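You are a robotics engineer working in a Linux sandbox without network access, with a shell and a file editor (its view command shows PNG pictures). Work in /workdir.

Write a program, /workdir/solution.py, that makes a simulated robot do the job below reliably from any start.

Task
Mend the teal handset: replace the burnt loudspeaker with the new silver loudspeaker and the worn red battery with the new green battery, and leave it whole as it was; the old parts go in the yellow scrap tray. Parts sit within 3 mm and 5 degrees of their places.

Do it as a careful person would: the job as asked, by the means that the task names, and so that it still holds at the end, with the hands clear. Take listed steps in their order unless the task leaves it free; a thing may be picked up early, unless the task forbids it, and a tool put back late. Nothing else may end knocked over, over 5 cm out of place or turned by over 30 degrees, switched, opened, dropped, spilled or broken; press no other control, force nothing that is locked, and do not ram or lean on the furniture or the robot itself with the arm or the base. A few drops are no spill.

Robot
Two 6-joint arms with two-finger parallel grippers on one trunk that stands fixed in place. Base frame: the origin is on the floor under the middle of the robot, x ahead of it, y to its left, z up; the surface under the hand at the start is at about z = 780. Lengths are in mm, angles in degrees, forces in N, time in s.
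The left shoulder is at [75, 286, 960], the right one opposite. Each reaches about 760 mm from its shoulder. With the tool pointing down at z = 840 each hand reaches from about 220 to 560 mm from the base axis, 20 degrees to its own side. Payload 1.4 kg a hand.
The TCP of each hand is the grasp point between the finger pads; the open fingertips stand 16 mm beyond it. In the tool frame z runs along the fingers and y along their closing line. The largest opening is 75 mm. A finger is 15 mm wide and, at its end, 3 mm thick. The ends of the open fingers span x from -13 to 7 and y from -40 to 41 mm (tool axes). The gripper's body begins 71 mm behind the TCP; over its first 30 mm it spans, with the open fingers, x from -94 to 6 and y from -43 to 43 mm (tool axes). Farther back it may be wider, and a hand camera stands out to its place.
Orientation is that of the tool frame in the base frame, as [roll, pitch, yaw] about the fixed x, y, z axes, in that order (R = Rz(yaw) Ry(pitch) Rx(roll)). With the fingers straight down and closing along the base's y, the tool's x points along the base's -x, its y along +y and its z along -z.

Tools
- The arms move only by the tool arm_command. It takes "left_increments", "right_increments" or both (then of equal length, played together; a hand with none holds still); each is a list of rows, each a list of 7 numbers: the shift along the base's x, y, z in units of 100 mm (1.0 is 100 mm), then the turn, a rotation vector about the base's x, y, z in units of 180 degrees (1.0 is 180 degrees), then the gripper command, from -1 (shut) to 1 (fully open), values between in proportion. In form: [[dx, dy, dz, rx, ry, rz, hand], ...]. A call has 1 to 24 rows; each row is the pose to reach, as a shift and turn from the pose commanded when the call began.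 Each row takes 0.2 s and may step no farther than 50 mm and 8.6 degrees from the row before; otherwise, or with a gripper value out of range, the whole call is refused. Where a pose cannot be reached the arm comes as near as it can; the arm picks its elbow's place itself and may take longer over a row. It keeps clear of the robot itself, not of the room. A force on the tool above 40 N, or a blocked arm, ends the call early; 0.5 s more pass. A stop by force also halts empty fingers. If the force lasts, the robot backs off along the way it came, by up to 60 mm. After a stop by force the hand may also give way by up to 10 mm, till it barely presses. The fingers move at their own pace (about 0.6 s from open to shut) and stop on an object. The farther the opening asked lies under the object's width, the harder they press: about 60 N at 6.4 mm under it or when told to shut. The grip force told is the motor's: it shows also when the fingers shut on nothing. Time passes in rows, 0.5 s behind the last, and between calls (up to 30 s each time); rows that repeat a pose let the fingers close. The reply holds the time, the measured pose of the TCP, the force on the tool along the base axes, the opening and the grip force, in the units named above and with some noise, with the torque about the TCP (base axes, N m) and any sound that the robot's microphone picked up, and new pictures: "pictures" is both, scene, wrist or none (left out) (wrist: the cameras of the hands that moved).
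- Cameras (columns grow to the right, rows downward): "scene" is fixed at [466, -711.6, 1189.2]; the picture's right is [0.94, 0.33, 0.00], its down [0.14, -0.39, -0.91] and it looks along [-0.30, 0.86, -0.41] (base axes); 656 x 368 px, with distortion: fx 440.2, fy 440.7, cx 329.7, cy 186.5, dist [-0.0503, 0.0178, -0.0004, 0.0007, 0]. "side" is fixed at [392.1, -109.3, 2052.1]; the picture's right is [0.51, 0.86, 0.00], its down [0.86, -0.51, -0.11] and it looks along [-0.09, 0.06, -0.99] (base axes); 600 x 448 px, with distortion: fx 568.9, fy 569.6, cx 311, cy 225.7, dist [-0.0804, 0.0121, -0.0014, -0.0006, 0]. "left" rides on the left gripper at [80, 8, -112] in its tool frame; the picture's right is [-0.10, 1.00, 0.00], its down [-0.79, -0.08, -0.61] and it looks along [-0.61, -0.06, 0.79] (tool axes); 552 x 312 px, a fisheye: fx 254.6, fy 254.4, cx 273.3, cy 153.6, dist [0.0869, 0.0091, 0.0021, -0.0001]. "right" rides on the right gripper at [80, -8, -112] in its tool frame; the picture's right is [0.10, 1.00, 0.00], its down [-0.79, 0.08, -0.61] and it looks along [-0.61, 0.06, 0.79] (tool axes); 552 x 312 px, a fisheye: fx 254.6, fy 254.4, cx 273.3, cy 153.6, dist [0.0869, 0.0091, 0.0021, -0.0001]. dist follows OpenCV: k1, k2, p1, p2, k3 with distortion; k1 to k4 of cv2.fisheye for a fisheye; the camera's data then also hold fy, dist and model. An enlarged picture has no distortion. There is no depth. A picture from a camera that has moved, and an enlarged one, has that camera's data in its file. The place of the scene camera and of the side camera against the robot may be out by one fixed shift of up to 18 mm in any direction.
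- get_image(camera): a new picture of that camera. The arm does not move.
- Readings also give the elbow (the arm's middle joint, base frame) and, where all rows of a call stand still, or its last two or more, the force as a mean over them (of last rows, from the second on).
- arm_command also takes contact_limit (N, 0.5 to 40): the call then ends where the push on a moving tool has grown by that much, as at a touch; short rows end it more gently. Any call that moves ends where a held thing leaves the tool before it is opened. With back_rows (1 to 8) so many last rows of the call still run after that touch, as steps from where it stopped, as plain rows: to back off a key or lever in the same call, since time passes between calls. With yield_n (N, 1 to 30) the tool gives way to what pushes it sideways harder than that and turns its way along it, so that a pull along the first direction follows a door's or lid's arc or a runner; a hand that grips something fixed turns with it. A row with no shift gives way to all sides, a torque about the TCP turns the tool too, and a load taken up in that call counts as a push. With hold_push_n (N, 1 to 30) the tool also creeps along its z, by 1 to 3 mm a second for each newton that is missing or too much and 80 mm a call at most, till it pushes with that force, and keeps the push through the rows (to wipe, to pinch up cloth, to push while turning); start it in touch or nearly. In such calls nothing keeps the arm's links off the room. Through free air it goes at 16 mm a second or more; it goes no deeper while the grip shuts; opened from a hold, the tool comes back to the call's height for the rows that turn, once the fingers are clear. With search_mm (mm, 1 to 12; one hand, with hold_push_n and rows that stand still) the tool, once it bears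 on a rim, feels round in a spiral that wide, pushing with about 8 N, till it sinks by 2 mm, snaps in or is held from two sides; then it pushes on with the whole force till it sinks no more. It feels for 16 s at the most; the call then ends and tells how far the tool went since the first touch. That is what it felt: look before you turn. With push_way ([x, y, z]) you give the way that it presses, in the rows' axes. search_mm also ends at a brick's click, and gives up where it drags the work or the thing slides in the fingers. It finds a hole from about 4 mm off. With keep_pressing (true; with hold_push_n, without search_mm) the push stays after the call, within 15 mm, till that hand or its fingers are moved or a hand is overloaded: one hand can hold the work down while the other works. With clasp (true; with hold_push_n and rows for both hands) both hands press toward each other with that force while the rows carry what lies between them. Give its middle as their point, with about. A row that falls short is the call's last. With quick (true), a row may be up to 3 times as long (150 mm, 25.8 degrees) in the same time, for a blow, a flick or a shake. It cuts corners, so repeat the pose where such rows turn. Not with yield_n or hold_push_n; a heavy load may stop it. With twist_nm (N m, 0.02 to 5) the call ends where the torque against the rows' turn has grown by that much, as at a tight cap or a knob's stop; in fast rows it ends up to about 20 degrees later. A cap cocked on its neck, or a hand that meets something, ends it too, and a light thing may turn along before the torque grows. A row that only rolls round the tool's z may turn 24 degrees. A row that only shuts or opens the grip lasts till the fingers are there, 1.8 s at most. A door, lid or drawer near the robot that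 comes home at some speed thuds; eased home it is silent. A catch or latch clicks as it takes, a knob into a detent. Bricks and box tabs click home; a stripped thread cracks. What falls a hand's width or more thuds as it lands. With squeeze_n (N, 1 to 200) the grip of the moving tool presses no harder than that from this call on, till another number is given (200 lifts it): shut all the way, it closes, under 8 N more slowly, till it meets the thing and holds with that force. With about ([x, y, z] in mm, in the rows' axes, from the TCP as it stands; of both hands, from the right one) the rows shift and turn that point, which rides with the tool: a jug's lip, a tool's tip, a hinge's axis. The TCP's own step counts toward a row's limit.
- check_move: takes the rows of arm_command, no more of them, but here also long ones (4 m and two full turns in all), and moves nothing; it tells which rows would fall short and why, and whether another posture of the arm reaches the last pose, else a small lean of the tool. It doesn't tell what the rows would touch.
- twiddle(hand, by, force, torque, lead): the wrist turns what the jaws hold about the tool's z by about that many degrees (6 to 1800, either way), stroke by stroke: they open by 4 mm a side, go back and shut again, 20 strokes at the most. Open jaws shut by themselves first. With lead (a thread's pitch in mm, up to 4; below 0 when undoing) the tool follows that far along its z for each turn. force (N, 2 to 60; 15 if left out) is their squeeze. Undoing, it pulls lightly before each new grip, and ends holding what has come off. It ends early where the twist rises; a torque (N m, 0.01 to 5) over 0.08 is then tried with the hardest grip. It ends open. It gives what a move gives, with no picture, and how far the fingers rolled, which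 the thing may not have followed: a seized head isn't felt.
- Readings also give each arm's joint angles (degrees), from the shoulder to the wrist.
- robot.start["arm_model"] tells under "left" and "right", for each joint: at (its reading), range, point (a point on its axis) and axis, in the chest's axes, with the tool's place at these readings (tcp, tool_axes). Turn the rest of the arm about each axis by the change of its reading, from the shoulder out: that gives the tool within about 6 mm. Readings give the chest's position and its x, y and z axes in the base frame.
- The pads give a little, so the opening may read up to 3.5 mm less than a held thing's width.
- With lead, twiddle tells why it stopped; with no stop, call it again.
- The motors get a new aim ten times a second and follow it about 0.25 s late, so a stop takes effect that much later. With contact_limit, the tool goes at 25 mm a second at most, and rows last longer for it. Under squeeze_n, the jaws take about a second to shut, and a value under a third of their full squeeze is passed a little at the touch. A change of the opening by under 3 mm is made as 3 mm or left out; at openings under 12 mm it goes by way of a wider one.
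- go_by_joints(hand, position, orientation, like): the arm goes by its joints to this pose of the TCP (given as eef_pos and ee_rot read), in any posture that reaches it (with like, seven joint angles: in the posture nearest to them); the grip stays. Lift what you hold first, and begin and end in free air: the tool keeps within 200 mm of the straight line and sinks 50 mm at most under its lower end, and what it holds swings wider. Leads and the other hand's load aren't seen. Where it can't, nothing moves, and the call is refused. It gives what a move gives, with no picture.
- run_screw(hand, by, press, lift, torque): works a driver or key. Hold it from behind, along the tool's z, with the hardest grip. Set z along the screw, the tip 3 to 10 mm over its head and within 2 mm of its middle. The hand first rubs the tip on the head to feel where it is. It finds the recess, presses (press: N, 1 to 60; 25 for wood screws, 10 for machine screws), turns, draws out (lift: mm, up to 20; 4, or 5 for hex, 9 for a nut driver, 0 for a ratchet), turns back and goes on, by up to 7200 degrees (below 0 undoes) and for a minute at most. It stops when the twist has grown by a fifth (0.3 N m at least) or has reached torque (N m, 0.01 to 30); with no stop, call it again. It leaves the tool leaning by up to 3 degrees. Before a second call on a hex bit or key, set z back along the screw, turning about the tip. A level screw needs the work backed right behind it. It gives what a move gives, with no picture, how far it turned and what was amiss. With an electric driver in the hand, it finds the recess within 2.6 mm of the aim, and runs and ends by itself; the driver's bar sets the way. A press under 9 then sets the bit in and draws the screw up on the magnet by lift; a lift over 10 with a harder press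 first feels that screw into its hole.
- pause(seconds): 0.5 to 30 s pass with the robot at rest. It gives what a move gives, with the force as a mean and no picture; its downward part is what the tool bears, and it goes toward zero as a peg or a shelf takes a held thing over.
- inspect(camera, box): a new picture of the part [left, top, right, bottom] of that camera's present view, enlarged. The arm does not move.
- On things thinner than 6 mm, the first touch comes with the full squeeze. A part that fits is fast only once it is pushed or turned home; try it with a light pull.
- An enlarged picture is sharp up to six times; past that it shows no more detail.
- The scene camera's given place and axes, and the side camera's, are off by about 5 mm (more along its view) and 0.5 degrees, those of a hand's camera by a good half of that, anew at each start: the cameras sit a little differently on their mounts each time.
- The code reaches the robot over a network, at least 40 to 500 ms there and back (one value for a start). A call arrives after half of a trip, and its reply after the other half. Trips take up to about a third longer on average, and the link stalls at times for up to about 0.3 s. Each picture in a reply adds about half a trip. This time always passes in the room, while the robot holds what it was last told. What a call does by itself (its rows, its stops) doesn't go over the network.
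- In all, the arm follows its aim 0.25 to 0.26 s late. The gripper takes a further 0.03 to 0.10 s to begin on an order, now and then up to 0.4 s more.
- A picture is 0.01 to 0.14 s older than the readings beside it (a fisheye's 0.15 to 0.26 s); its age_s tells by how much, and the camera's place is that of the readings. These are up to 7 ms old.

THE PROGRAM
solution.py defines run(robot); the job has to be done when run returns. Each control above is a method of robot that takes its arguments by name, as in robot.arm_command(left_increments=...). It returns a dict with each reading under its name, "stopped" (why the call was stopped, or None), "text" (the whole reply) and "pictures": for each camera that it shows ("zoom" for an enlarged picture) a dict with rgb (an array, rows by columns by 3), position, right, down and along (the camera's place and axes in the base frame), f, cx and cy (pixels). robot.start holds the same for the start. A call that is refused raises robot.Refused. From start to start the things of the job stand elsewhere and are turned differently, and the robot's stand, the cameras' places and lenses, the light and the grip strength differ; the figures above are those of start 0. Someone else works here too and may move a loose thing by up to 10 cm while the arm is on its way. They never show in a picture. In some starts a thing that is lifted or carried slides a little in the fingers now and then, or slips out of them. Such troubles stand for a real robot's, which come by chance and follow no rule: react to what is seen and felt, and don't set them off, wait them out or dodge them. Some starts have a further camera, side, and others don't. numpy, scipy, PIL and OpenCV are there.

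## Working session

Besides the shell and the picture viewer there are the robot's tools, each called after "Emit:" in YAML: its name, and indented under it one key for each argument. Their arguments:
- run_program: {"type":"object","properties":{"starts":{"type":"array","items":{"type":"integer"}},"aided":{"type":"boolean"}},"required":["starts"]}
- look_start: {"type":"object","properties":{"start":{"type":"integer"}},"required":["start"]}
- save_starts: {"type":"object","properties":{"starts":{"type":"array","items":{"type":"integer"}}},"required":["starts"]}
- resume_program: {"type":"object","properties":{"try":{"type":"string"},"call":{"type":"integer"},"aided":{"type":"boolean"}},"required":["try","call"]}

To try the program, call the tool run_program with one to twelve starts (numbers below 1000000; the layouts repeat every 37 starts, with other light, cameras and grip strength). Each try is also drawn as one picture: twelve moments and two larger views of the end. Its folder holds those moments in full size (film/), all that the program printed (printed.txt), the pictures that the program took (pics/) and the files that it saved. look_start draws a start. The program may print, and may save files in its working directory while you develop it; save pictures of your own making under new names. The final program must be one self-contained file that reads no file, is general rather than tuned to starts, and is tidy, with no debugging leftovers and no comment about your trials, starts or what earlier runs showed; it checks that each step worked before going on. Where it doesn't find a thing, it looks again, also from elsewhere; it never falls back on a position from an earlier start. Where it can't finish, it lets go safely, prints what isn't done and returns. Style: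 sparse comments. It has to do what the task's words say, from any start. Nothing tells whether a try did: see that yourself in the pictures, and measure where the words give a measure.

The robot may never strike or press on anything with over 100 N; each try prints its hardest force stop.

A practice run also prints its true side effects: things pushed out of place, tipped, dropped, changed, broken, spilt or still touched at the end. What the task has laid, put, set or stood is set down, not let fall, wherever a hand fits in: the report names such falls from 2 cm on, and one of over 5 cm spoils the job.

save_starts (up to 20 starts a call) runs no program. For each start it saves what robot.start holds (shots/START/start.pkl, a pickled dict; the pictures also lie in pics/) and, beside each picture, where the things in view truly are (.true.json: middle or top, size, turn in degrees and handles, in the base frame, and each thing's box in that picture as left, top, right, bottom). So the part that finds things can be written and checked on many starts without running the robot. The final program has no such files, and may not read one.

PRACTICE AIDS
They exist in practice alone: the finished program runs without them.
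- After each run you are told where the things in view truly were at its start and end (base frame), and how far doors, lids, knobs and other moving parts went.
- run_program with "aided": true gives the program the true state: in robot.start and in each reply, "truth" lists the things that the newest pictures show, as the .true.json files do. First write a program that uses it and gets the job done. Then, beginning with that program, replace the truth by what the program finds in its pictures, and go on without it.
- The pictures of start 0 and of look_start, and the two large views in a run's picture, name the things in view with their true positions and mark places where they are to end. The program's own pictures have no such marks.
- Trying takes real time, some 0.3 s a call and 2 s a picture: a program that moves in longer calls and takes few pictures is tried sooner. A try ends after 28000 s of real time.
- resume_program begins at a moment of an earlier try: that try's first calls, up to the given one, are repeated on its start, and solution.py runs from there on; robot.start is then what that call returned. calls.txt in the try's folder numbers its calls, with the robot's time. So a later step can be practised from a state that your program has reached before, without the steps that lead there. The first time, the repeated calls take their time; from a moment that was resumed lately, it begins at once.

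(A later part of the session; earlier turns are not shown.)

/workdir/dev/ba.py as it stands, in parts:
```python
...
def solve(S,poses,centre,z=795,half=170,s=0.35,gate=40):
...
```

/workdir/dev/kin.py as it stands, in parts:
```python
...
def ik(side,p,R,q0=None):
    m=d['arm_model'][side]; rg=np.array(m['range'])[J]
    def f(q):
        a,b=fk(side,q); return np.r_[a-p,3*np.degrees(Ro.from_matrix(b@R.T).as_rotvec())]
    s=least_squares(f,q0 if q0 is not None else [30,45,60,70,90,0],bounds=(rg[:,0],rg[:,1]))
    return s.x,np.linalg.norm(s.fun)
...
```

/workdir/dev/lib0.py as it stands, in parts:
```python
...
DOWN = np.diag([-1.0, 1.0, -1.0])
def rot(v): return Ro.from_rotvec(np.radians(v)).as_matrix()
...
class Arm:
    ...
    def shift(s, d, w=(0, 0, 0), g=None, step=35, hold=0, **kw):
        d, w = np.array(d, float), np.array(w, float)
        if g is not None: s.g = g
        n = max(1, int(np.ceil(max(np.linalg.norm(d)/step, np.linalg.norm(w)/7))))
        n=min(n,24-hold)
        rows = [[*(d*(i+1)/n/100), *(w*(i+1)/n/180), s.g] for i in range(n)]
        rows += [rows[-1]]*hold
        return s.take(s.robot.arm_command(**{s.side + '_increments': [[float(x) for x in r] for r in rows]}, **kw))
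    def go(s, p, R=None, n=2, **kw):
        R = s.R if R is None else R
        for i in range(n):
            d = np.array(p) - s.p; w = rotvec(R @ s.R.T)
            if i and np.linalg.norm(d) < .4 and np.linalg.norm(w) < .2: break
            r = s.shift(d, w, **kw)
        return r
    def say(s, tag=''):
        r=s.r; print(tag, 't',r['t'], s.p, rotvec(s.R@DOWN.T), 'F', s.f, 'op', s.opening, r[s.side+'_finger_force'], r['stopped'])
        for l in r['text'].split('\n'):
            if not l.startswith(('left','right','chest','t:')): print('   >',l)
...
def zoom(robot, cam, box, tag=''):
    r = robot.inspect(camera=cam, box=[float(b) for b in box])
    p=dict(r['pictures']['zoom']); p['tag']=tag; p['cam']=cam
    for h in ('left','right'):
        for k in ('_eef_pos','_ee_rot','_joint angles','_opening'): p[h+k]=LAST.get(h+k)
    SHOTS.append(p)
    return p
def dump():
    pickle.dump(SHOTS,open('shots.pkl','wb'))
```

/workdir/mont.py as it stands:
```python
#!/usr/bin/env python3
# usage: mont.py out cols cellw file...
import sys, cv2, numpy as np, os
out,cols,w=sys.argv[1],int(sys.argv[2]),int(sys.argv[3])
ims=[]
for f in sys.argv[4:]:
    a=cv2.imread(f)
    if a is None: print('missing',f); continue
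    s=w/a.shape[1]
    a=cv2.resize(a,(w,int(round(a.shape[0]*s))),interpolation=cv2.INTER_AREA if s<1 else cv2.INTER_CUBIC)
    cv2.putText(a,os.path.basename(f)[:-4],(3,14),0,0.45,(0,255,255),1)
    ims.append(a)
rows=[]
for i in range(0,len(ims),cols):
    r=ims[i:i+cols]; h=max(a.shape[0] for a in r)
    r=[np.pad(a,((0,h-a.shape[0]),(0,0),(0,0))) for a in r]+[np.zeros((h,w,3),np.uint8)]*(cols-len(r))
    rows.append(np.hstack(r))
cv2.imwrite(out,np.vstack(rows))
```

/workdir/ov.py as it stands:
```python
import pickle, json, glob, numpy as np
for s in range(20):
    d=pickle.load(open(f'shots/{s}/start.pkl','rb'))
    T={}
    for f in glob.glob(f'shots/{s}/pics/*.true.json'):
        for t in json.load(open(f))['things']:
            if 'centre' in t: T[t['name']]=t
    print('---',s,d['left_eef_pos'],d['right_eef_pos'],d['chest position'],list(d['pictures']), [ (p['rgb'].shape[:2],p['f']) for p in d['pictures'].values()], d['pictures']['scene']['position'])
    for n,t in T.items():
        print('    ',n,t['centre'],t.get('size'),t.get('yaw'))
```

View /workdir/pics/m1.png

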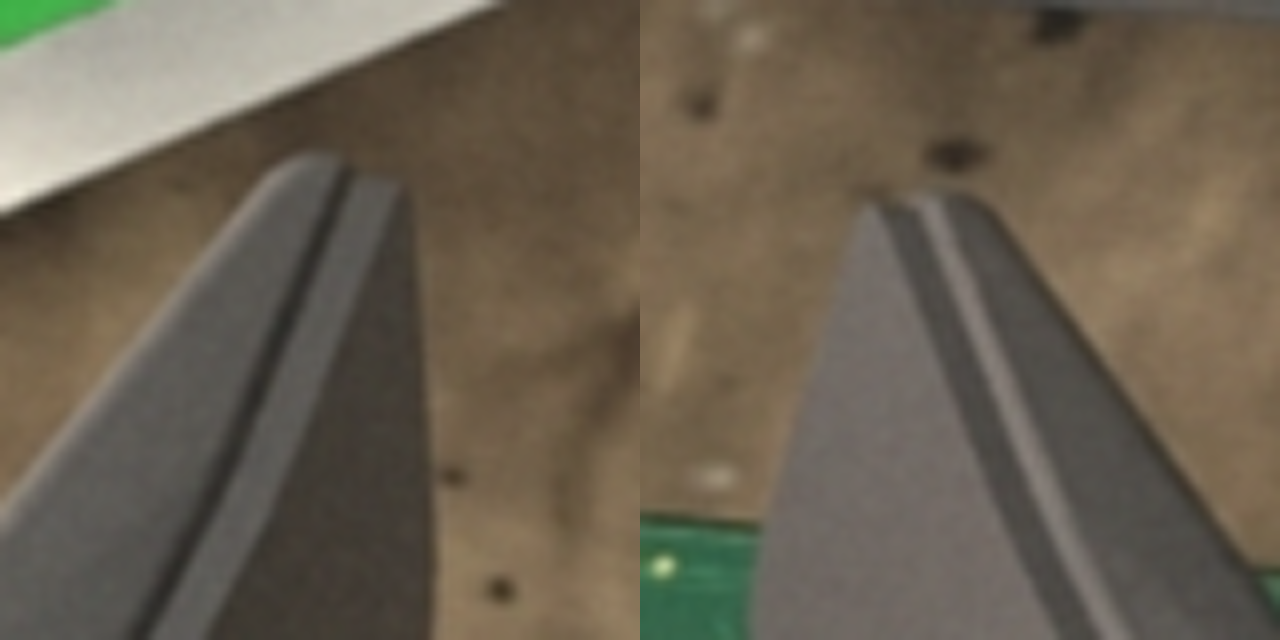

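```bash
cd /workdir; cat >> dev/lib0.py <<'E'
def pin(pic,P):
    C = np.array([pic['right'], pic['down'], pic['along']])
    X = (np.atleast_2d(P) - pic['position']) @ C.T
    return np.c_[pic['cx'] + pic['f']*X[:, 0]/X[:,2], pic['cy'] + pic['f']*X[:, 1]/X[:,2]]
def szoom(robot,P,w=110,cam='scene'):
    u,v=pin(robot.start['pictures'][cam],P)[0]
    return zoom(robot,cam,[u-w/2,v-w*.28,u+w/2,v+w*.28],'s')
E
cat > dev/e2.py <<'E'
def run(robot):
    L,A=Arm(robot,'left'),Arm(robot,'right')
    L.go([260,330,990],n=1)
    A.go([400,-330,900],DOWN,n=1); A.say()
    szoom(robot,A.p+[10,-38,5],80)
    Re=rot([1.03,-1.54,.29]); R=Re.T@rot([0,0,90])@DOWN
    e=np.array([0-1.1,3.2,-1.9])
    A.go([360,0,880]-e,R,n=1); A.say()
    A.go([360,0,850]-e,R,n=1); A.say()
    A.go([360,0,822]-e,R,n=1,step=5,contact_limit=15); A.say()
    szoom(robot,[360,0,810]); zoom(robot,'right',[130,0,420,210],'v')
    A.shift([0,0,0],g=-1,hold=3); A.say('shut')
    szoom(robot,[360,0,810]); zoom(robot,'right',[130,0,420,210],'v')
    for i in range(8):
        A.shift([0,0,3],step=1); A.say('up')
    szoom(robot,[360,0,810]); zoom(robot,'right',[130,0,420,210],'v')
    dump()
E
cat dev/lib0.py dev/e2.py > solution.py
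```

```text
(no output)
```

Emit:
run_program:
  starts: [0]
  aided: true

```text
start 0: the program ran to its end; ended at 23 s after 21 calls; force stops 0; side effects: teal cover is still touched; picture: runs/007_start0/film.png
truly, at the start (base frame, mm): silver loudspeaker middle [360.0, -188.0, 797.0], turned -60.0 degrees; green battery middle [389.0, -238.0, 797.0], turned -60.0 degrees; teal handset middle [360.0, 0.0, 797.0], turned -90.0 degrees; inner frame middle [360.0, 0.0, 805.0], turned -90.0 degrees; teal cover middle [360.0, 0.0, 809.0], turned -90.0 degrees; yellow scrap tray top [355.0, 190.0, 784.0], turned -90.0 degrees; steel phone holder middle [360.0, 0.0, 789.0], turned -90.0 degrees; spares block middle [373.0, -222.0, 787.0], turned -60.0 degrees; yellow scrap tray middle [355.0, 190.0, 790.0], turned -90.0 degrees; speaker board middle [475.0, 0.0, 781.0], turned -90.0 degrees; soldering iron middle [515.0, 126.0, 811.0], turned 0.0 degrees; iron rest middle [515.0, 135.0, 800.0], turned -90.0 degrees; brass wool middle [625.0, 100.0, 794.0]; brass wool pot middle [625.0, 100.0, 795.0], turned -90.0 degrees; yellow cloth middle [661.0, -234.0, 783.0], its own corners [[580.0, -162.0, 787.0], [590.0, -309.0, 783.0], [737.0, -304.0, 784.0], [724.0, -161.0, 783.0]], 100% lying open; spare battery middle [672.0, -75.0, 782.0], turned 94.0 degrees
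truly, at the end (base frame, mm): silver loudspeaker middle [360.0, -188.0, 797.0], turned -60.0 degrees; green battery middle [389.0, -238.0, 797.0], turned -60.0 degrees; teal handset middle [359.0, 6.0, 805.0], turned -90.0 degrees; inner frame middle [359.0, 6.0, 814.0], turned -90.0 degrees; teal cover middle [359.0, 6.0, 817.0], turned -90.0 degrees; yellow scrap tray top [355.0, 190.0, 784.0], turned -90.0 degrees; steel phone holder middle [359.0, 7.0, 798.0], turned -90.0 degrees; speaker board middle [475.0, 0.0, 781.0], turned -90.0 degrees; yellow scrap tray middle [355.0, 190.0, 790.0], turned -90.0 degrees; iron rest middle [515.0, 135.0, 800.0], turned -90.0 degrees; soldering iron middle [515.0, 126.0, 811.0], turned 0.0 degrees; spares block middle [373.0, -222.0, 787.0], turned -60.0 degrees; brass wool middle [625.0, 100.0, 794.0]; brass wool pot middle [625.0, 100.0, 795.0], turned -90.0 degrees; new speaker middle [675.0, -15.0, 782.0], turned -90.0 degrees; iron cord middle [502.0, 398.0, 786.0]
truly, parts that move: station heat knob turns from -120 (shut) to 120 (open) degrees: -120 at the start, -120 to -120 on the way, -120 at the end
 t 4.2 [ 400.1 -331.6  901.4] [-0.3  0.2 -0.1] F [-3.2 -0.2 -0.2] op 75.0 0.0 None
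 t 7.7 [361.4   0.1 880.9] [ 0.63  1.88 89.58] F [2.5 2.4 0.3] op 75.0 0.2 None
 t 8.5 [361.   -3.4 851.8] [ 0.71  1.96 89.68] F [0.2 0.7 0.6] op 75.0 0.1 None
 t 10.3 [360.5  -4.2 824.7] [ 0.32  2.35 89.77] F [0.5 0.2 1.2] op 75.0 0.1 None
shut t 12.3 [361.9  -4.3 824.3] [ 0.24  2.12 89.78] F [-1.  -1.4  1.6] op 54.0 60.2 None
up t 13.9 [361.5  -3.9 825.1] [ 0.16  2.04 89.88] F [ 2.4  2.2 -1.6] op 54.0 60.1 None
up t 15.1 [361.3  -4.4 825.5] [ 0.24  2.12 89.88] F [-0.8 -2.1 -7. ] op 54.0 59.4 None
up t 16.3 [361.8  -3.8 826.5] [ 0.47  2.2  89.87] F [  2.    0.4 -12.1] op 54.0 60.0 None
up t 17.5 [361.3  -3.  827. ] [ 0.63  2.2  89.77] F [ -2.1  -2.9 -13.7] op 54.0 60.1 None
up t 18.8 [361.1  -2.4 827.6] [ 0.71  2.12 89.88] F [ -0.2  -0.2 -15.6] op 54.0 60.2 None
up t 20.0 [361.3  -0.1 829.2] [ 1.49  1.8  89.79] F [ -0.4  -0.6 -16.8] op 54.0 59.7 None
up t 21.2 [361.1   1.2 831.5] [ 1.65  1.65 89.89] F [  0.6   0.8 -16.5] op 54.0 59.9 None
up t 22.4 [361.5   1.  835.7] [ 1.73  1.41 89.79] F [  1.9   1.2 -15.8] op 54.0 59.7 None
```

```bash
cd /workdir; P=runs/007_start0/pics; python3 mont.py pics/m1.png 2 656 $P/*_zoom.png; ls $P/*_zoom.png
```

```text
runs/007_start0/pics/003_zoom.png
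runs/007_start0/pics/008_zoom.png
runs/007_start0/pics/009_zoom.png
runs/007_start0/pics/011_zoom.png
runs/007_start0/pics/012_zoom.png
runs/007_start0/pics/023_zoom.png
runs/007_start0/pics/024_zoom.png
```

View /workdir/pics/m1.png

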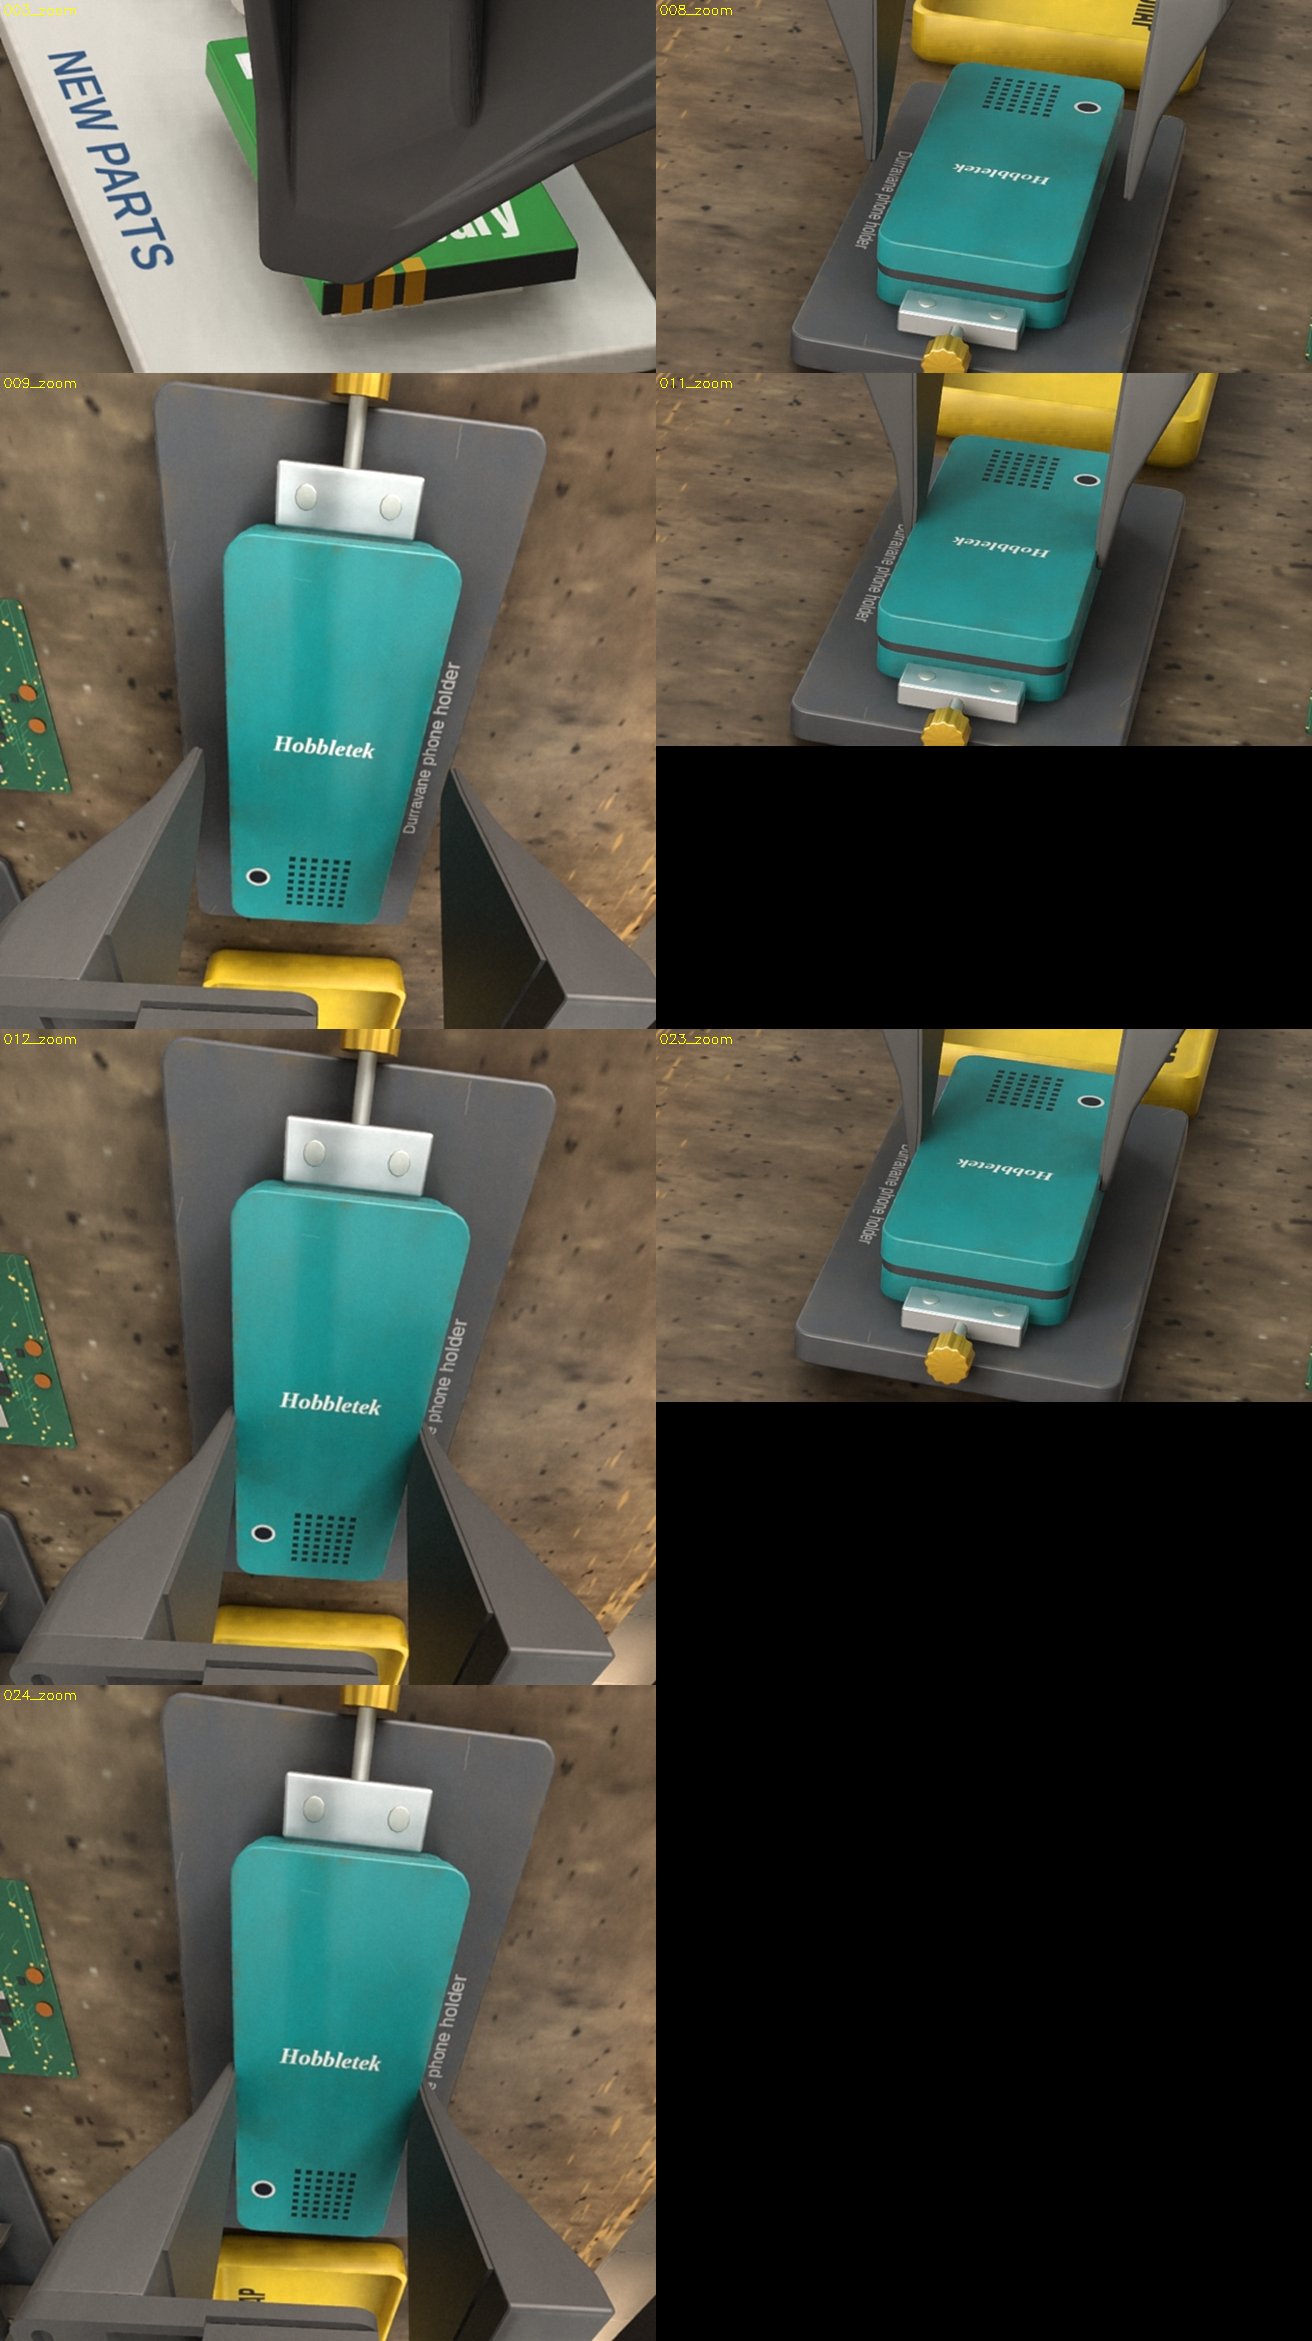

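```bash
cd /workdir; cat runs/007_start0/calls.txt | head -14; cat > dev/e3.py <<'E'
def run(robot):
    L,A=Arm(robot,'left'),Arm(robot,'right'); A.g=-1
    for i in range(6):
        A.shift([0,0,1.0],[0,2,0]); A.say('roll'); print(A.r['right_wrist_torque'])
    szoom(robot,[360,0,810])
    for i in range(6):
        A.shift([0,0,0],[0,-2,0]); A.say('roll'); print(A.r['right_wrist_torque'])
    szoom(robot,[360,0,810])
    for i in range(6):
        A.shift([0,0,0],[2,0,0]); A.say('pitch'); print(A.r['right_wrist_torque'])
    szoom(robot,[360,0,810])
E
cat dev/lib0.py dev/e3.py > solution.py
```

```text
1 2.2 s arm_command
2 4.2 s arm_command
3 4.3 s inspect
4 7.7 s arm_command
5 8.5 s arm_command
6 10.3 s arm_command
7 10.4 s inspect
8 10.6 s inspect
9 12.3 s arm_command
10 12.4 s inspect
11 12.6 s inspect
12 13.9 s arm_command
13 15.1 s arm_command
14 16.3 s arm_command
```

Emit:
resume_program:
  try: "007_start0"
  call: 9
  aided: true

```text
start 0: the program crashed; ended at 17 s after 6 calls; force stops 0; side effects: teal cover is still touched; picture: runs/008_start0/film.png
truly, at the start (base frame, mm): silver loudspeaker middle [360.0, -188.0, 797.0], turned -60.0 degrees; green battery middle [389.0, -238.0, 797.0], turned -60.0 degrees; teal handset middle [360.0, 0.0, 797.0], turned -90.0 degrees; inner frame middle [360.0, 0.0, 805.0], turned -90.0 degrees; teal cover middle [360.0, 0.0, 809.0], turned -90.0 degrees; yellow scrap tray top [355.0, 190.0, 784.0], turned -90.0 degrees; steel phone holder middle [360.0, 0.0, 789.0], turned -90.0 degrees; spares block middle [373.0, -222.0, 787.0], turned -60.0 degrees; yellow scrap tray middle [355.0, 190.0, 790.0], turned -90.0 degrees; speaker board middle [475.0, 0.0, 781.0], turned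 -90.0 degrees; soldering iron middle [515.0, 126.0, 811.0], turned 0.0 degrees; iron rest middle [515.0, 135.0, 800.0], turned -90.0 degrees; brass wool middle [625.0, 100.0, 794.0]; brass wool pot middle [625.0, 100.0, 795.0], turned -90.0 degrees; yellow cloth middle [661.0, -234.0, 783.0], its own corners [[580.0, -162.0, 787.0], [590.0, -309.0, 783.0], [737.0, -304.0, 784.0], [724.0, -161.0, 783.0]], 100% lying open; spare battery middle [672.0, -75.0, 782.0], turned 94.0 degrees
truly, at the end (base frame, mm): silver loudspeaker middle [360.0, -188.0, 797.0], turned -60.0 degrees; green battery middle [389.0, -238.0, 797.0], turned -60.0 degrees; teal handset middle [363.0, 0.0, 802.0], turned -90.0 degrees; inner frame middle [364.0, 0.0, 811.0], turned -90.0 degrees; teal cover middle [365.0, 0.0, 814.0], turned -90.0 degrees; yellow scrap tray top [355.0, 190.0, 784.0], turned -90.0 degrees; steel phone holder middle [362.0, 0.0, 795.0], turned -90.0 degrees; speaker board middle [475.0, 0.0, 781.0], turned -90.0 degrees; yellow scrap tray middle [355.0, 190.0, 790.0], turned -90.0 degrees; iron rest middle [515.0, 135.0, 800.0], turned -90.0 degrees; soldering iron middle [515.0, 126.0, 811.0], turned 0.0 degrees; spares block middle [373.0, -222.0, 787.0], turned -60.0 degrees; brass wool middle [625.0, 100.0, 794.0]; brass wool pot middle [625.0, 100.0, 795.0], turned -90.0 degrees; new speaker middle [675.0, -15.0, 782.0], turned -90.0 degrees; spare battery middle [672.0, -75.0, 782.0], turned 94.0 degrees
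truly, parts that move: station heat knob turns from -120 (shut) to 120 (open) degrees: -120 at the start, -120 to -120 on the way, -120 at the end
roll t 13.1 [361.9  -4.6 825.1] [ 0.95  3.29 89.64] F [-4.4 -4.3  0.5] op 54.0 60.0 None
[0.34, -0.47, 0.1]
roll t 13.9 [363.1  -4.8 826.3] [ 2.28  4.78 89.68] F [-4.7 -4.5 -0.1] op 54.0 59.8 None
[0.32, -0.56, -0.03]
roll t 14.8 [364.1  -5.3 827.1] [ 3.47  5.64 89.54] F [-5.5 -3.2  0.6] op 54.0 60.2 None
[-0.09, -0.54, 0.04]
roll t 15.6 [365.3  -4.8 828.6] [ 4.88  7.37 89.53] F [-4.8 -4.5 -0.6] op 54.0 60.2 None
[0.17, -0.56, -0.05]
roll t 16.4 [366.3  -5.  829.7] [ 6.05  8.55 89.55] F [-3.6 -3.5  0.6] op 53.9 60.4 None
[0.15, -0.6, -0.12]
roll t 17.2 [367.1  -4.4 830.8] [ 7.54 10.04 89.52] F [-2.9 -3.   0.9] op 53.9 60.0 None
[0.14, -0.64, -0.07]
Traceback (most recent call last):
  File "solution.py", line 63, in run
    szoom(robot,[360,0,810])
    ~~~~~^^^^^^^^^^^^^^^^^^^
  File "solution.py", line 57, in szoom
    u,v=pin(robot.start['pictures'][cam],P)[0]
            ~~~~~~~~~~~~~~~~~~~~~~~^^^^^
KeyError: 'scene'
```

```bash
cd /workdir; sed -i 's/range(20)/range(20,24)/' ov.py; python3 ov.py | grep -E "^---|handset|spares" | cut -c1-110; cat > dev/k2.py <<'E'
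import sys; sys.path.insert(0,'dev')
from kin import *
def hold(az,lean,s):
    a,l=np.radians([az,lean]); z=np.array([np.sin(l)*np.cos(a),np.sin(l)*np.sin(a),-np.cos(l)])
    x=s*np.array([-np.sin(a),np.cos(a),0]); return np.c_[x,np.cross(z,x),z]
for H in [(360,-50),(360,0),(360,100),(460,-50),(460,100),(510,100)]:
  for az in (0,20):
    for s in (1,-1):
        R=hold(az,50,s); p=np.array([H[0]-34,H[1],793])-16*R[:,2]
        best=min((ik('right',p,R,q0) for q0 in ([60,30,90,20,60,60],[60,30,90,20,120,-60],[60,30,90,20,60,-60],[60,30,90,20,120,60])),key=lambda a:a[1])
        print(H,az,s,best[0],round(best[1],1))
E
python3 dev/k2.py
```

```text
--- 20 [257.0, 92.5, 998.0] [308.5, -128.5, 997.3] [-0.1, -0.0, 960.0] ['scene', 'right', 'left', 'side'] [((3
     teal handset [460.0, 0.0, 797.0] [126.0, 54.0, 9.0] -90.0
     spares block [377.0, -193.0, 787.0] [119.0, 83.0, 14.0] -69.0
--- 21 [263.2, 76.6, 997.0] [253.3, -472.0, 997.0] [0.1, 0.0, 960.1] ['scene', 'right', 'left', 'side'] [((368
     teal handset [460.0, 0.0, 797.0] [126.0, 54.0, 9.0] -90.0
     spares block [531.0, -216.0, 787.0] [119.0, 83.0, 14.0] -62.0
--- 22 [271.2, 34.9, 997.3] [208.9, -512.3, 997.3] [-0.0, -0.0, 960.0] ['scene', 'right', 'left', 'side'] [((3
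     teal handset [410.0, -100.0, 797.0] [126.0, 54.0, 9.0] -90.0
     spares block [469.0, -316.0, 787.0] [119.0, 83.0, 14.0] -69.0
--- 23 [292.5, 163.0, 997.2] [286.2, -421.7, 998.0] [0.1, 0.0, 960.0] ['scene', 'right', 'left', 'side'] [((36
     teal handset [460.0, 100.0, 797.0] [126.0, 54.0, 9.0] -90.0
     spares block [405.0, -94.0, 787.0] [119.0, 83.0, 14.0] -87.0
(360, -50) 0 1 [ 51.8  21.6 158.  -42.5 123.2 118. ] 32.9
(360, -50) 0 -1 [ 66.7  29.9 131.   -6.1 134.7 -33.8] 0.0
(360, -50) 20 1 [ 47.1  20.5 161.  -48.2 110.4 108.2] 0.0
(360, -50) 20 -1 [ 63.8  24.4 147.4 -32.6 122.  -58.3] 0.0
(360, 0) 0 1 [ 57.   26.2 149.2 -38.7 125.9 118. ] 44.6
(360, 0) 0 -1 [ 69.8  36.4 117.5   3.7 136.  -29.8] 0.0
(360, 0) 20 1 [ 54.6  23.6 151.4 -39.5 115.8 113.9] 0.0
(360, 0) 20 -1 [ 67.8  29.6 135.6 -23.9 124.6 -54.7] 0.0
(360, 100) 0 1 [ 65.2  37.  128.7 -30.3 131.5 118. ] 61.0
(360, 100) 0 -1 [ 74.1  52.4  85.2  24.3 137.5 -23.9] 0.0
(360, 100) 20 1 [ 63.2  33.2 130.1 -25.9 120.8 118. ] 8.9
(360, 100) 20 -1 [ 73.1  42.2 108.9  -6.6 127.8 -49.5] 0.0
(460, -50) 0 1 [ 41.6  28.6 139.7 -30.9 120.  118. ] 5.0
(460, -50) 0 -1 [ 52.4  36.5 120.6 -13.1 127.4 -50.1] 0.0
(460, -50) 20 1 [ 32.8  28.5 143.1 -40.9  99.8  98.3] 0.0
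(460, -50) 20 -1 [ 47.9  31.5 134.8 -32.8 111.  -71.2] 0.0
(460, 100) 0 1 [ 54.8  42.9 112.1 -18.2 126.6 118. ] 35.9
(460, 100) 0 -1 [ 63.   58.   75.4  18.2 133.  -38.4] 0.0
(460, 100) 20 1 [ 51.2  40.4 115.5 -21.4 113.4 111.3] 0.0
(460, 100) 20 -1 [ 60.8  48.   98.6  -8.6 120.  -61. ] 0.0
(510, 100) 0 1 [ 50.4  47.4 101.6 -11.9 124.5 118. ] 25.4
(510, 100) 0 -1 [ 58.1  63.   65.9  18.9 130.6 -44.1] 0.0
(510, 100) 20 1 [ 46.   45.1 106.  -18.1 109.7 107.4] 0.0
(510, 100) 20 -1 [ 55.6  52.3  90.2  -6.6 116.5 -65.3] 0.0
```

```bash
cd /workdir; cat > dev/vis0.py <<'E'
import numpy as np, cv2
from scipy.spatial.transform import Rotation as Ro
from scipy.ndimage import gaussian_filter1d
def TT(R,p):
    T=np.eye(4); T[:3,:3]=R; T[:3,3]=p; return T
def app(T,P): return np.asarray(P)@T[:3,:3].T+T[:3,3]
def campose(p):
    u,_,v=np.linalg.svd(np.array([p['right'],p['down'],p['along']],float).T); return TT(u@v,p['position'])
def rrect(a,b,r,step=2.0,c=(0,0)):
    P,N=[],[]
    for k,(sx,sy) in enumerate(((1,1),(-1,1),(-1,-1),(1,-1))):
        n=np.array([np.cos(k*np.pi/2),np.sin(k*np.pi/2)]); t=np.array([-n[1],n[0]])
        h,l=(a/2,b/2-r) if k%2==0 else (b/2,a/2-r)
        m=int(2*l/step)
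        for s in (np.arange(m)+.5)/max(m,1)*2*l-l: P.append(n*h+t*s); N.append(n)
        m=int(r*np.pi/2/step+.5)
        for s in (np.arange(m)+.5)/max(m,1):
            d=np.array([np.cos((k+s)*np.pi/2),np.sin((k+s)*np.pi/2)]); P.append([sx*(a/2-r),sy*(b/2-r)]+r*d); N.append(d)
    return np.array(P)+c,np.array(N)
def px(p,X): return X[:,:2]/X[:,2:]*p['f']+[p['cx'],p['cy']]
def teal(p):
    a=cv2.GaussianBlur(p['rgb'].astype(np.float32),(0,0),.8); return ((a[...,1]+a[...,2])/2-a[...,0])
def fit_teal(p,T,L=127,W=55,top=813.2,foot=792):
    ch=teal(p); P2,N2=rrect(W,L,8)
    for rad in (40,25,12,6,3,3):
        eye=np.linalg.inv(T)[:3,3]
        face=((eye[:2]-P2)*N2).sum(1)>0
        P=np.c_[P2,np.where(face,foot,top)]; keep=~(face&(abs(P2[:,1])>55)&(abs(P2[:,0])<20))
        P,N=P[keep],np.c_[N2,0*N2[:,0]][keep]
        u=px(p,app(T,P)); t=px(p,app(T,P+np.cross([0,0,.1],N)))-u; n=np.c_[t[:,1],-t[:,0]]; n/=np.linalg.norm(n,axis=1)[:,None]
        n*=np.sign(((px(p,app(T,P+.1*N))-u)*n).sum(1))[:,None]
        s=np.arange(-rad-2,rad+2.01,.5); g=(u[:,None]+n[:,None]*s[None,:,None]).astype(np.float32)
        pr=cv2.remap(ch,g[...,0],g[...,1],cv2.INTER_LINEAR,borderMode=cv2.BORDER_REPLICATE)
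        d=-gaussian_filter1d(pr,2,axis=1,order=1)*2; d[:,:4]=0; d[:,-4:]=0
        k=d.argmax(1).clip(1,len(s)-2); i=np.arange(len(k)); a,b,c=d[i,k-1],d[i,k],d[i,k+1]
        off=s[k]+.25*(a-c)/np.minimum(a-2*b+c,-1e-6); ok=(b>5)&(u>2).all(1)&(u<550).all(1)
        q=u+n*off[:,None]
        for it in range(8):
            X=app(T,P); r=((px(p,X)-q)*n).sum(1)
            J=np.c_[n/X[:,2:],-(n*X[:,:2]).sum(1)/X[:,2]**2]*p['f']; c0=X.mean(0)
            J=np.c_[np.cross(X-c0,J),J]; w=ok/(1+(r/max(.5,rad/(2+it)))**2)**2
            dx=-np.linalg.solve(J.T@(J*w[:,None])+np.diag([1e3*rad]*3+[1e-2]*3),J.T@(w*r))
            Q=Ro.from_rotvec(dx[:3]).as_matrix(); T=TT(Q,c0-Q@c0+dx[3:])@T
    return T,np.median(abs(r[ok])),ok.mean()
def err_of(p,tcp,H):
    """rotation and TCP error of the readings from a picture of the shut handset at H"""
    O=TT(np.eye(3),[H[0],H[1],0]); C=campose(p)
    T,e,ok=fit_teal(p,np.linalg.inv(C)@O)
    E=O@np.linalg.inv(T)@np.linalg.inv(C)
    return E[:3,:3],app(E,tcp)-tcp,e,ok
E
cat > dev/t2.py <<'E'
import sys,pickle; sys.path.insert(0,'dev')
from vis0 import *
np.set_printoptions(precision=2, suppress=True, linewidth=170)
S=pickle.load(open('runs/005_start0/shots.pkl','rb')); poses,P=pickle.load(open('runs/005_start0/al.pkl','rb'))
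for p,(C,pos) in zip(S,poses):
    tcp=np.array(p['right_eef_pos']); R,e,m,ok=err_of(p,tcp,(360,0))
    E=TT(C.T,pos)@np.linalg.inv(campose(p))
    print(np.degrees(Ro.from_matrix(R@E[:3,:3].T).as_rotvec()),e-(app(E,tcp)-tcp),round(m,2),round(ok,2))
E
python3 dev/t2.py
```

```text
[-0.04 -4.63 -0.12] [-8.9   0.14  0.51] 0.1 1.0
[ 0.05  2.95 -0.08] [ 3.71 -0.11 -1.72] 0.11 1.0
[-0.05  2.2  -0.1 ] [-0.42  1.71  5.67] 0.09 0.88
[-1.73 -0.87 -0.68] [-2.99  2.71  3.03] 0.14 1.0
[ 0.05  7.78 -0.06] [ 9.11 -0.29  2.85] 0.08 0.84
[-0.08  4.01 -0.12] [5.2  0.53 0.63] 0.09 1.0
[ 0.12  0.   -0.12] [ 0.01  0.72 -0.79] 0.09 1.0
[ 0.2   0.02 -0.14] [ 0.16  0.34 -0.73] 0.09 0.72
[-0.08  0.34 -0.12] [ 0.62  0.65 -1.08] 0.1 0.65
[ 0.27  1.04 -0.02] [ 0.86 -0.99  1.96] 0.08 0.81
[-1.41 -2.07  0.44] [-2.05  2.08  1.83] 0.35 0.91
[ 0.47 -0.02 -0.12] [-0.01 -0.48 -0.29] 0.09 1.0
[-2.57 -9.56  0.82] [-11.38   3.92   3.44] 0.29 0.98
[-0.11  5.45 -0.09] [7.23 0.02 1.24] 0.09 0.97
```

```bash
cd /workdir; cat > dev/vis0.py <<'E'
import numpy as np, cv2
from scipy.spatial.transform import Rotation as Ro
from scipy.ndimage import gaussian_filter1d
def TT(R=np.eye(3),p=(0,0,0)):
    T=np.eye(4); T[:3,:3]=R; T[:3,3]=p; return T
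inv=np.linalg.inv
def app(T,P): return np.asarray(P,float)@T[:3,:3].T+T[:3,3]
def campose(p):
    u,_,v=np.linalg.svd(np.array([p['right'],p['down'],p['along']],float).T); return TT(u@v,p['position'])
def rrect(a,b,r,c=(0,0),step=2.0,counts=None):
    P,N=[],[]
    for k,(sx,sy) in enumerate(((1,1),(-1,1),(-1,-1),(1,-1))):
        n=np.array([np.cos(k*np.pi/2),np.sin(k*np.pi/2)]); t=np.array([-n[1],n[0]])
        h,l=(a/2,b/2-r) if k%2==0 else (b/2,a/2-r)
        m=int(2*l/step) if counts is None else counts[k%2]
        for s in (np.arange(m)+.5)/max(m,1)*2*l-l: P.append(n*h+t*s); N.append(n)
        m=int(r*np.pi/2/step+.5) if counts is None else counts[2]
        for s in (np.arange(m)+.5)/max(m,1):
            d=np.array([np.cos((k+s)*np.pi/2),np.sin((k+s)*np.pi/2)]); P.append([sx*(a/2-r),sy*(b/2-r)]+r*d); N.append(d)
    return np.array(P)+c,np.array(N)
def px(p,X): return X[:,:2]/X[:,2:]*p['f']+[p['cx'],p['cy']]
def chan(p,name):
    k='_'+name
    if k not in p:
        a=cv2.GaussianBlur(p['rgb'].astype(np.float32),(0,0),.7); R,G,B=a[...,0],a[...,1],a[...,2]
        p[k]={'teal':lambda:((G+B)/2-R)/100,'steel':lambda:(B-R)/(B+R+20)*5,'light':lambda:(R+G+B)/300,'green':lambda:(G-(R+B)/2)/80,'red':lambda:(R-(G+B)/2)/100,'gold':lambda:((R+G)/2-B)/100}[name]()
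    return p[k]
def search(p,T,P,N,ch,sign,rad):
    u=px(p,app(T,P)); t=px(p,app(T,P+np.cross([0,0,.1],N)))-u; n=np.c_[t[:,1],-t[:,0]]; n/=np.linalg.norm(n,axis=1)[:,None]
    n*=np.sign(((px(p,app(T,P+.1*N))-u)*n).sum(1))[:,None]
    s=np.arange(-rad-2,rad+2.01,.5); g=(u[:,None]+n[:,None]*s[None,:,None]).astype(np.float32)
    t=np.c_[-n[:,1],n[:,0]].astype(np.float32)[:,None]
    pr=sum(cv2.remap(chan(p,ch),(g+k*t)[...,0],(g+k*t)[...,1],cv2.INTER_LINEAR,borderMode=cv2.BORDER_REPLICATE) for k in (-1.5,0,1.5))/3
    d=-sign*gaussian_filter1d(pr,1.5,axis=1,order=1)*2; d[:,:4]=0; d[:,-4:]=0
    k=d.argmax(1).clip(1,len(s)-2); i=np.arange(len(k)); a,b,c=d[i,k-1],d[i,k],d[i,k+1]
    off=s[k]+.25*(a-c)/np.minimum(a-2*b+c,-1e-6); ok=(b>.04)&(u>2).all(1)&(u<np.array(p['rgb'].shape[1::-1])-3).all(1)&(abs(off)<rad)
    return u+n*off[:,None],n,ok
E
cat > dev/meas.py <<'E'
import sys,pickle; sys.path.insert(0,'/workdir/dev')
from vis0 import *
from scipy.optimize import least_squares
np.set_printoptions(precision=2, suppress=True, linewidth=170)
def measure(views,x0,ch,sign=1,free='111111',foot=None,sel=None,mode='top',rad=4,step=1.5,name=''):
    """x = a,b,r,cx,cy,z,(foot). views: (pic, T cam<-obj). mode: top (all top edge), sil (silhouette), away (top edges facing away), toward"""
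    x=np.array(list(x0)+[foot if foot is not None else 0],float); free=np.array([c=='1' for c in (free+'0')[:7]])
    a,b,r=x[:3]; counts=(int((b-2*r)/step),int((a-2*r)/step),int(r*np.pi/2/step+.5))
    def pts(x,face):
        P,N=rrect(x[0],x[1],x[2],x[3:5],counts=counts)
        return np.c_[P,np.where(face&(mode=='sil'),x[6],x[5])],np.c_[N,0*N[:,0]]
    for rr in (rad,2,1.5):
        obs=[]
        for p,T in views:
            P,N=rrect(x[0],x[1],x[2],x[3:5],counts=counts); face=((inv(T)[:2,3]-P)*N).sum(1)>0
            P,N=pts(x,face); q,n,ok=search(p,T,P,N,ch,sign,rr)
            if mode=='away': ok&=~face
            if mode=='toward': ok&=face
            if sel: ok&=sel(P,N)
            obs.append((face,q,n,ok))
        def res(y):
            z=x.copy(); z[free]=y
            return np.concatenate([((px(p,app(T,pts(z,f)[0]))-q)*n).sum(1)[ok] for (p,T),(f,q,n,ok) in zip(views,obs)])
        s=least_squares(res,x[free],loss='cauchy',f_scale=.3,x_scale=1.0); x[free]=s.x
    print(name,ch,mode,x,'n',len(s.fun),'med',round(np.median(abs(s.fun)),2))
    return x
def load(run,c=(360,0)):
    S=pickle.load(open(run+'/shots.pkl','rb')); poses,P=pickle.load(open(run+'/al.pkl','rb'))
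    return [(p,inv(TT(C.T,pos))@TT(p=(c[0],c[1],0))) for p,(C,pos) in zip(S,poses)]
if __name__=='__main__':
    V=load('runs/005_start0')
    measure(V,[55,127,8,0,0,813],'teal',mode='away',name='cover')
    measure(V,[54,126,8,0,0,792],'teal',mode='toward',name='foot',sel=lambda P,N:abs(P[:,0])>19)
    measure(V,[90,160,6,0,0,792],'steel',mode='away',name='plate')
    measure(V,[90,160,6,0,0,780],'steel',mode='toward',name='platefoot')
    measure(V,[90,160,6,0,0,792],'light',mode='away',name='plate',sign=-1)
    measure(V,[90,160,6,0,0,792],'light',mode='toward',name='plate',sign=1)
    for s in (1,-1):
        measure(V,[32,12,.3,0,69*s,799],'light',mode='away',name='jaw',free='110111',rad=8,sel=lambda P,N:N[:,1]*s>-.5)
    measure(V,[100,130,10,-5,190,800],'gold',mode='away',name='tray',rad=8)
    measure(V,[44,70,1,115,0,782],'green',mode='away',name='board',free='110111')
E
python3 dev/meas.py
```

```text
cover teal away [ 55.38 127.22   7.07  -0.02  -0.03 812.76   0.  ] n 2053 med 0.14
foot teal toward [ 54.16 126.91   7.31  -0.01   0.01 792.94   0.  ] n 817 med 0.12
plate steel away [ 92.99 159.56   1.26   0.04  -0.2  791.02   0.  ] n 2281 med 0.24
platefoot steel toward [ 92.04 164.53   6.08  -0.17  -1.12 783.72   0.  ] n 795 med 0.51
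plate light away [ 93.48 152.96   2.92   1.19   0.21 793.98   0.  ] n 402 med 0.62
plate light toward [ 91.51 184.27  15.87  -0.17   0.75 790.71   0.  ] n 782 med 0.13
jaw light away [ -869.94 -1402.59     0.3    451.05   778.13   798.98     0.  ] n 270 med 0.11
jaw light away [  -1.1  1443.29    0.3  -314.17  644.72  798.74    0.  ] n 130 med 0.07
tray gold away [101.04 132.84   9.66  -5.41 191.59 799.38   0.  ] n 1231 med 0.08
board green away [ 43.17  70.45   1.   116.27   0.33 781.06   0.  ] n 710 med 0.11
```

```bash
cd /workdir; cat > dev/orth.py <<'E'
import sys; sys.path.insert(0,'/workdir/dev')
from meas import *
def orth(p,T,z,xr,yr,s=.15,grid=10):
    """rows = x, cols = y"""
    A=np.array([[0,s,xr[0]],[s,0,yr[0]],[0,0,z],[0,0,1]],float); K=np.array([[p['f'],0,p['cx']],[0,p['f'],p['cy']],[0,0,1]])
    im=cv2.warpPerspective(p['rgb'],K@T[:3]@A,(int((yr[1]-yr[0])/s),int((xr[1]-xr[0])/s)),flags=cv2.INTER_CUBIC|cv2.WARP_INVERSE_MAP)[...,::-1].copy()
    if grid:
        for x in np.arange(np.ceil(xr[0]/grid)*grid,xr[1],grid):
            v=int(round((x-xr[0])/s)); cv2.putText(im,str(int(x)),(2,v+4),0,.4,(0,255,255),1)
            for y in np.arange(np.ceil(yr[0]/grid)*grid,yr[1],grid):
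                u=int(round((y-yr[0])/s)); cv2.drawMarker(im,(u,v),(0,0,255),0,5,1); cv2.putText(im,str(int(y)),(u-8,12),0,.4,(0,255,255),1)
    return im
if __name__=='__main__':
    V=load('runs/005_start0')
    cv2.imwrite('pics/m1.png',np.vstack([orth(*V[1],792,(-55,55),(-100,95),.16),orth(*V[1],799,(-25,25),(-100,95),.16)]))
E
python3 dev/orth.py
```

```text
(no output)
```

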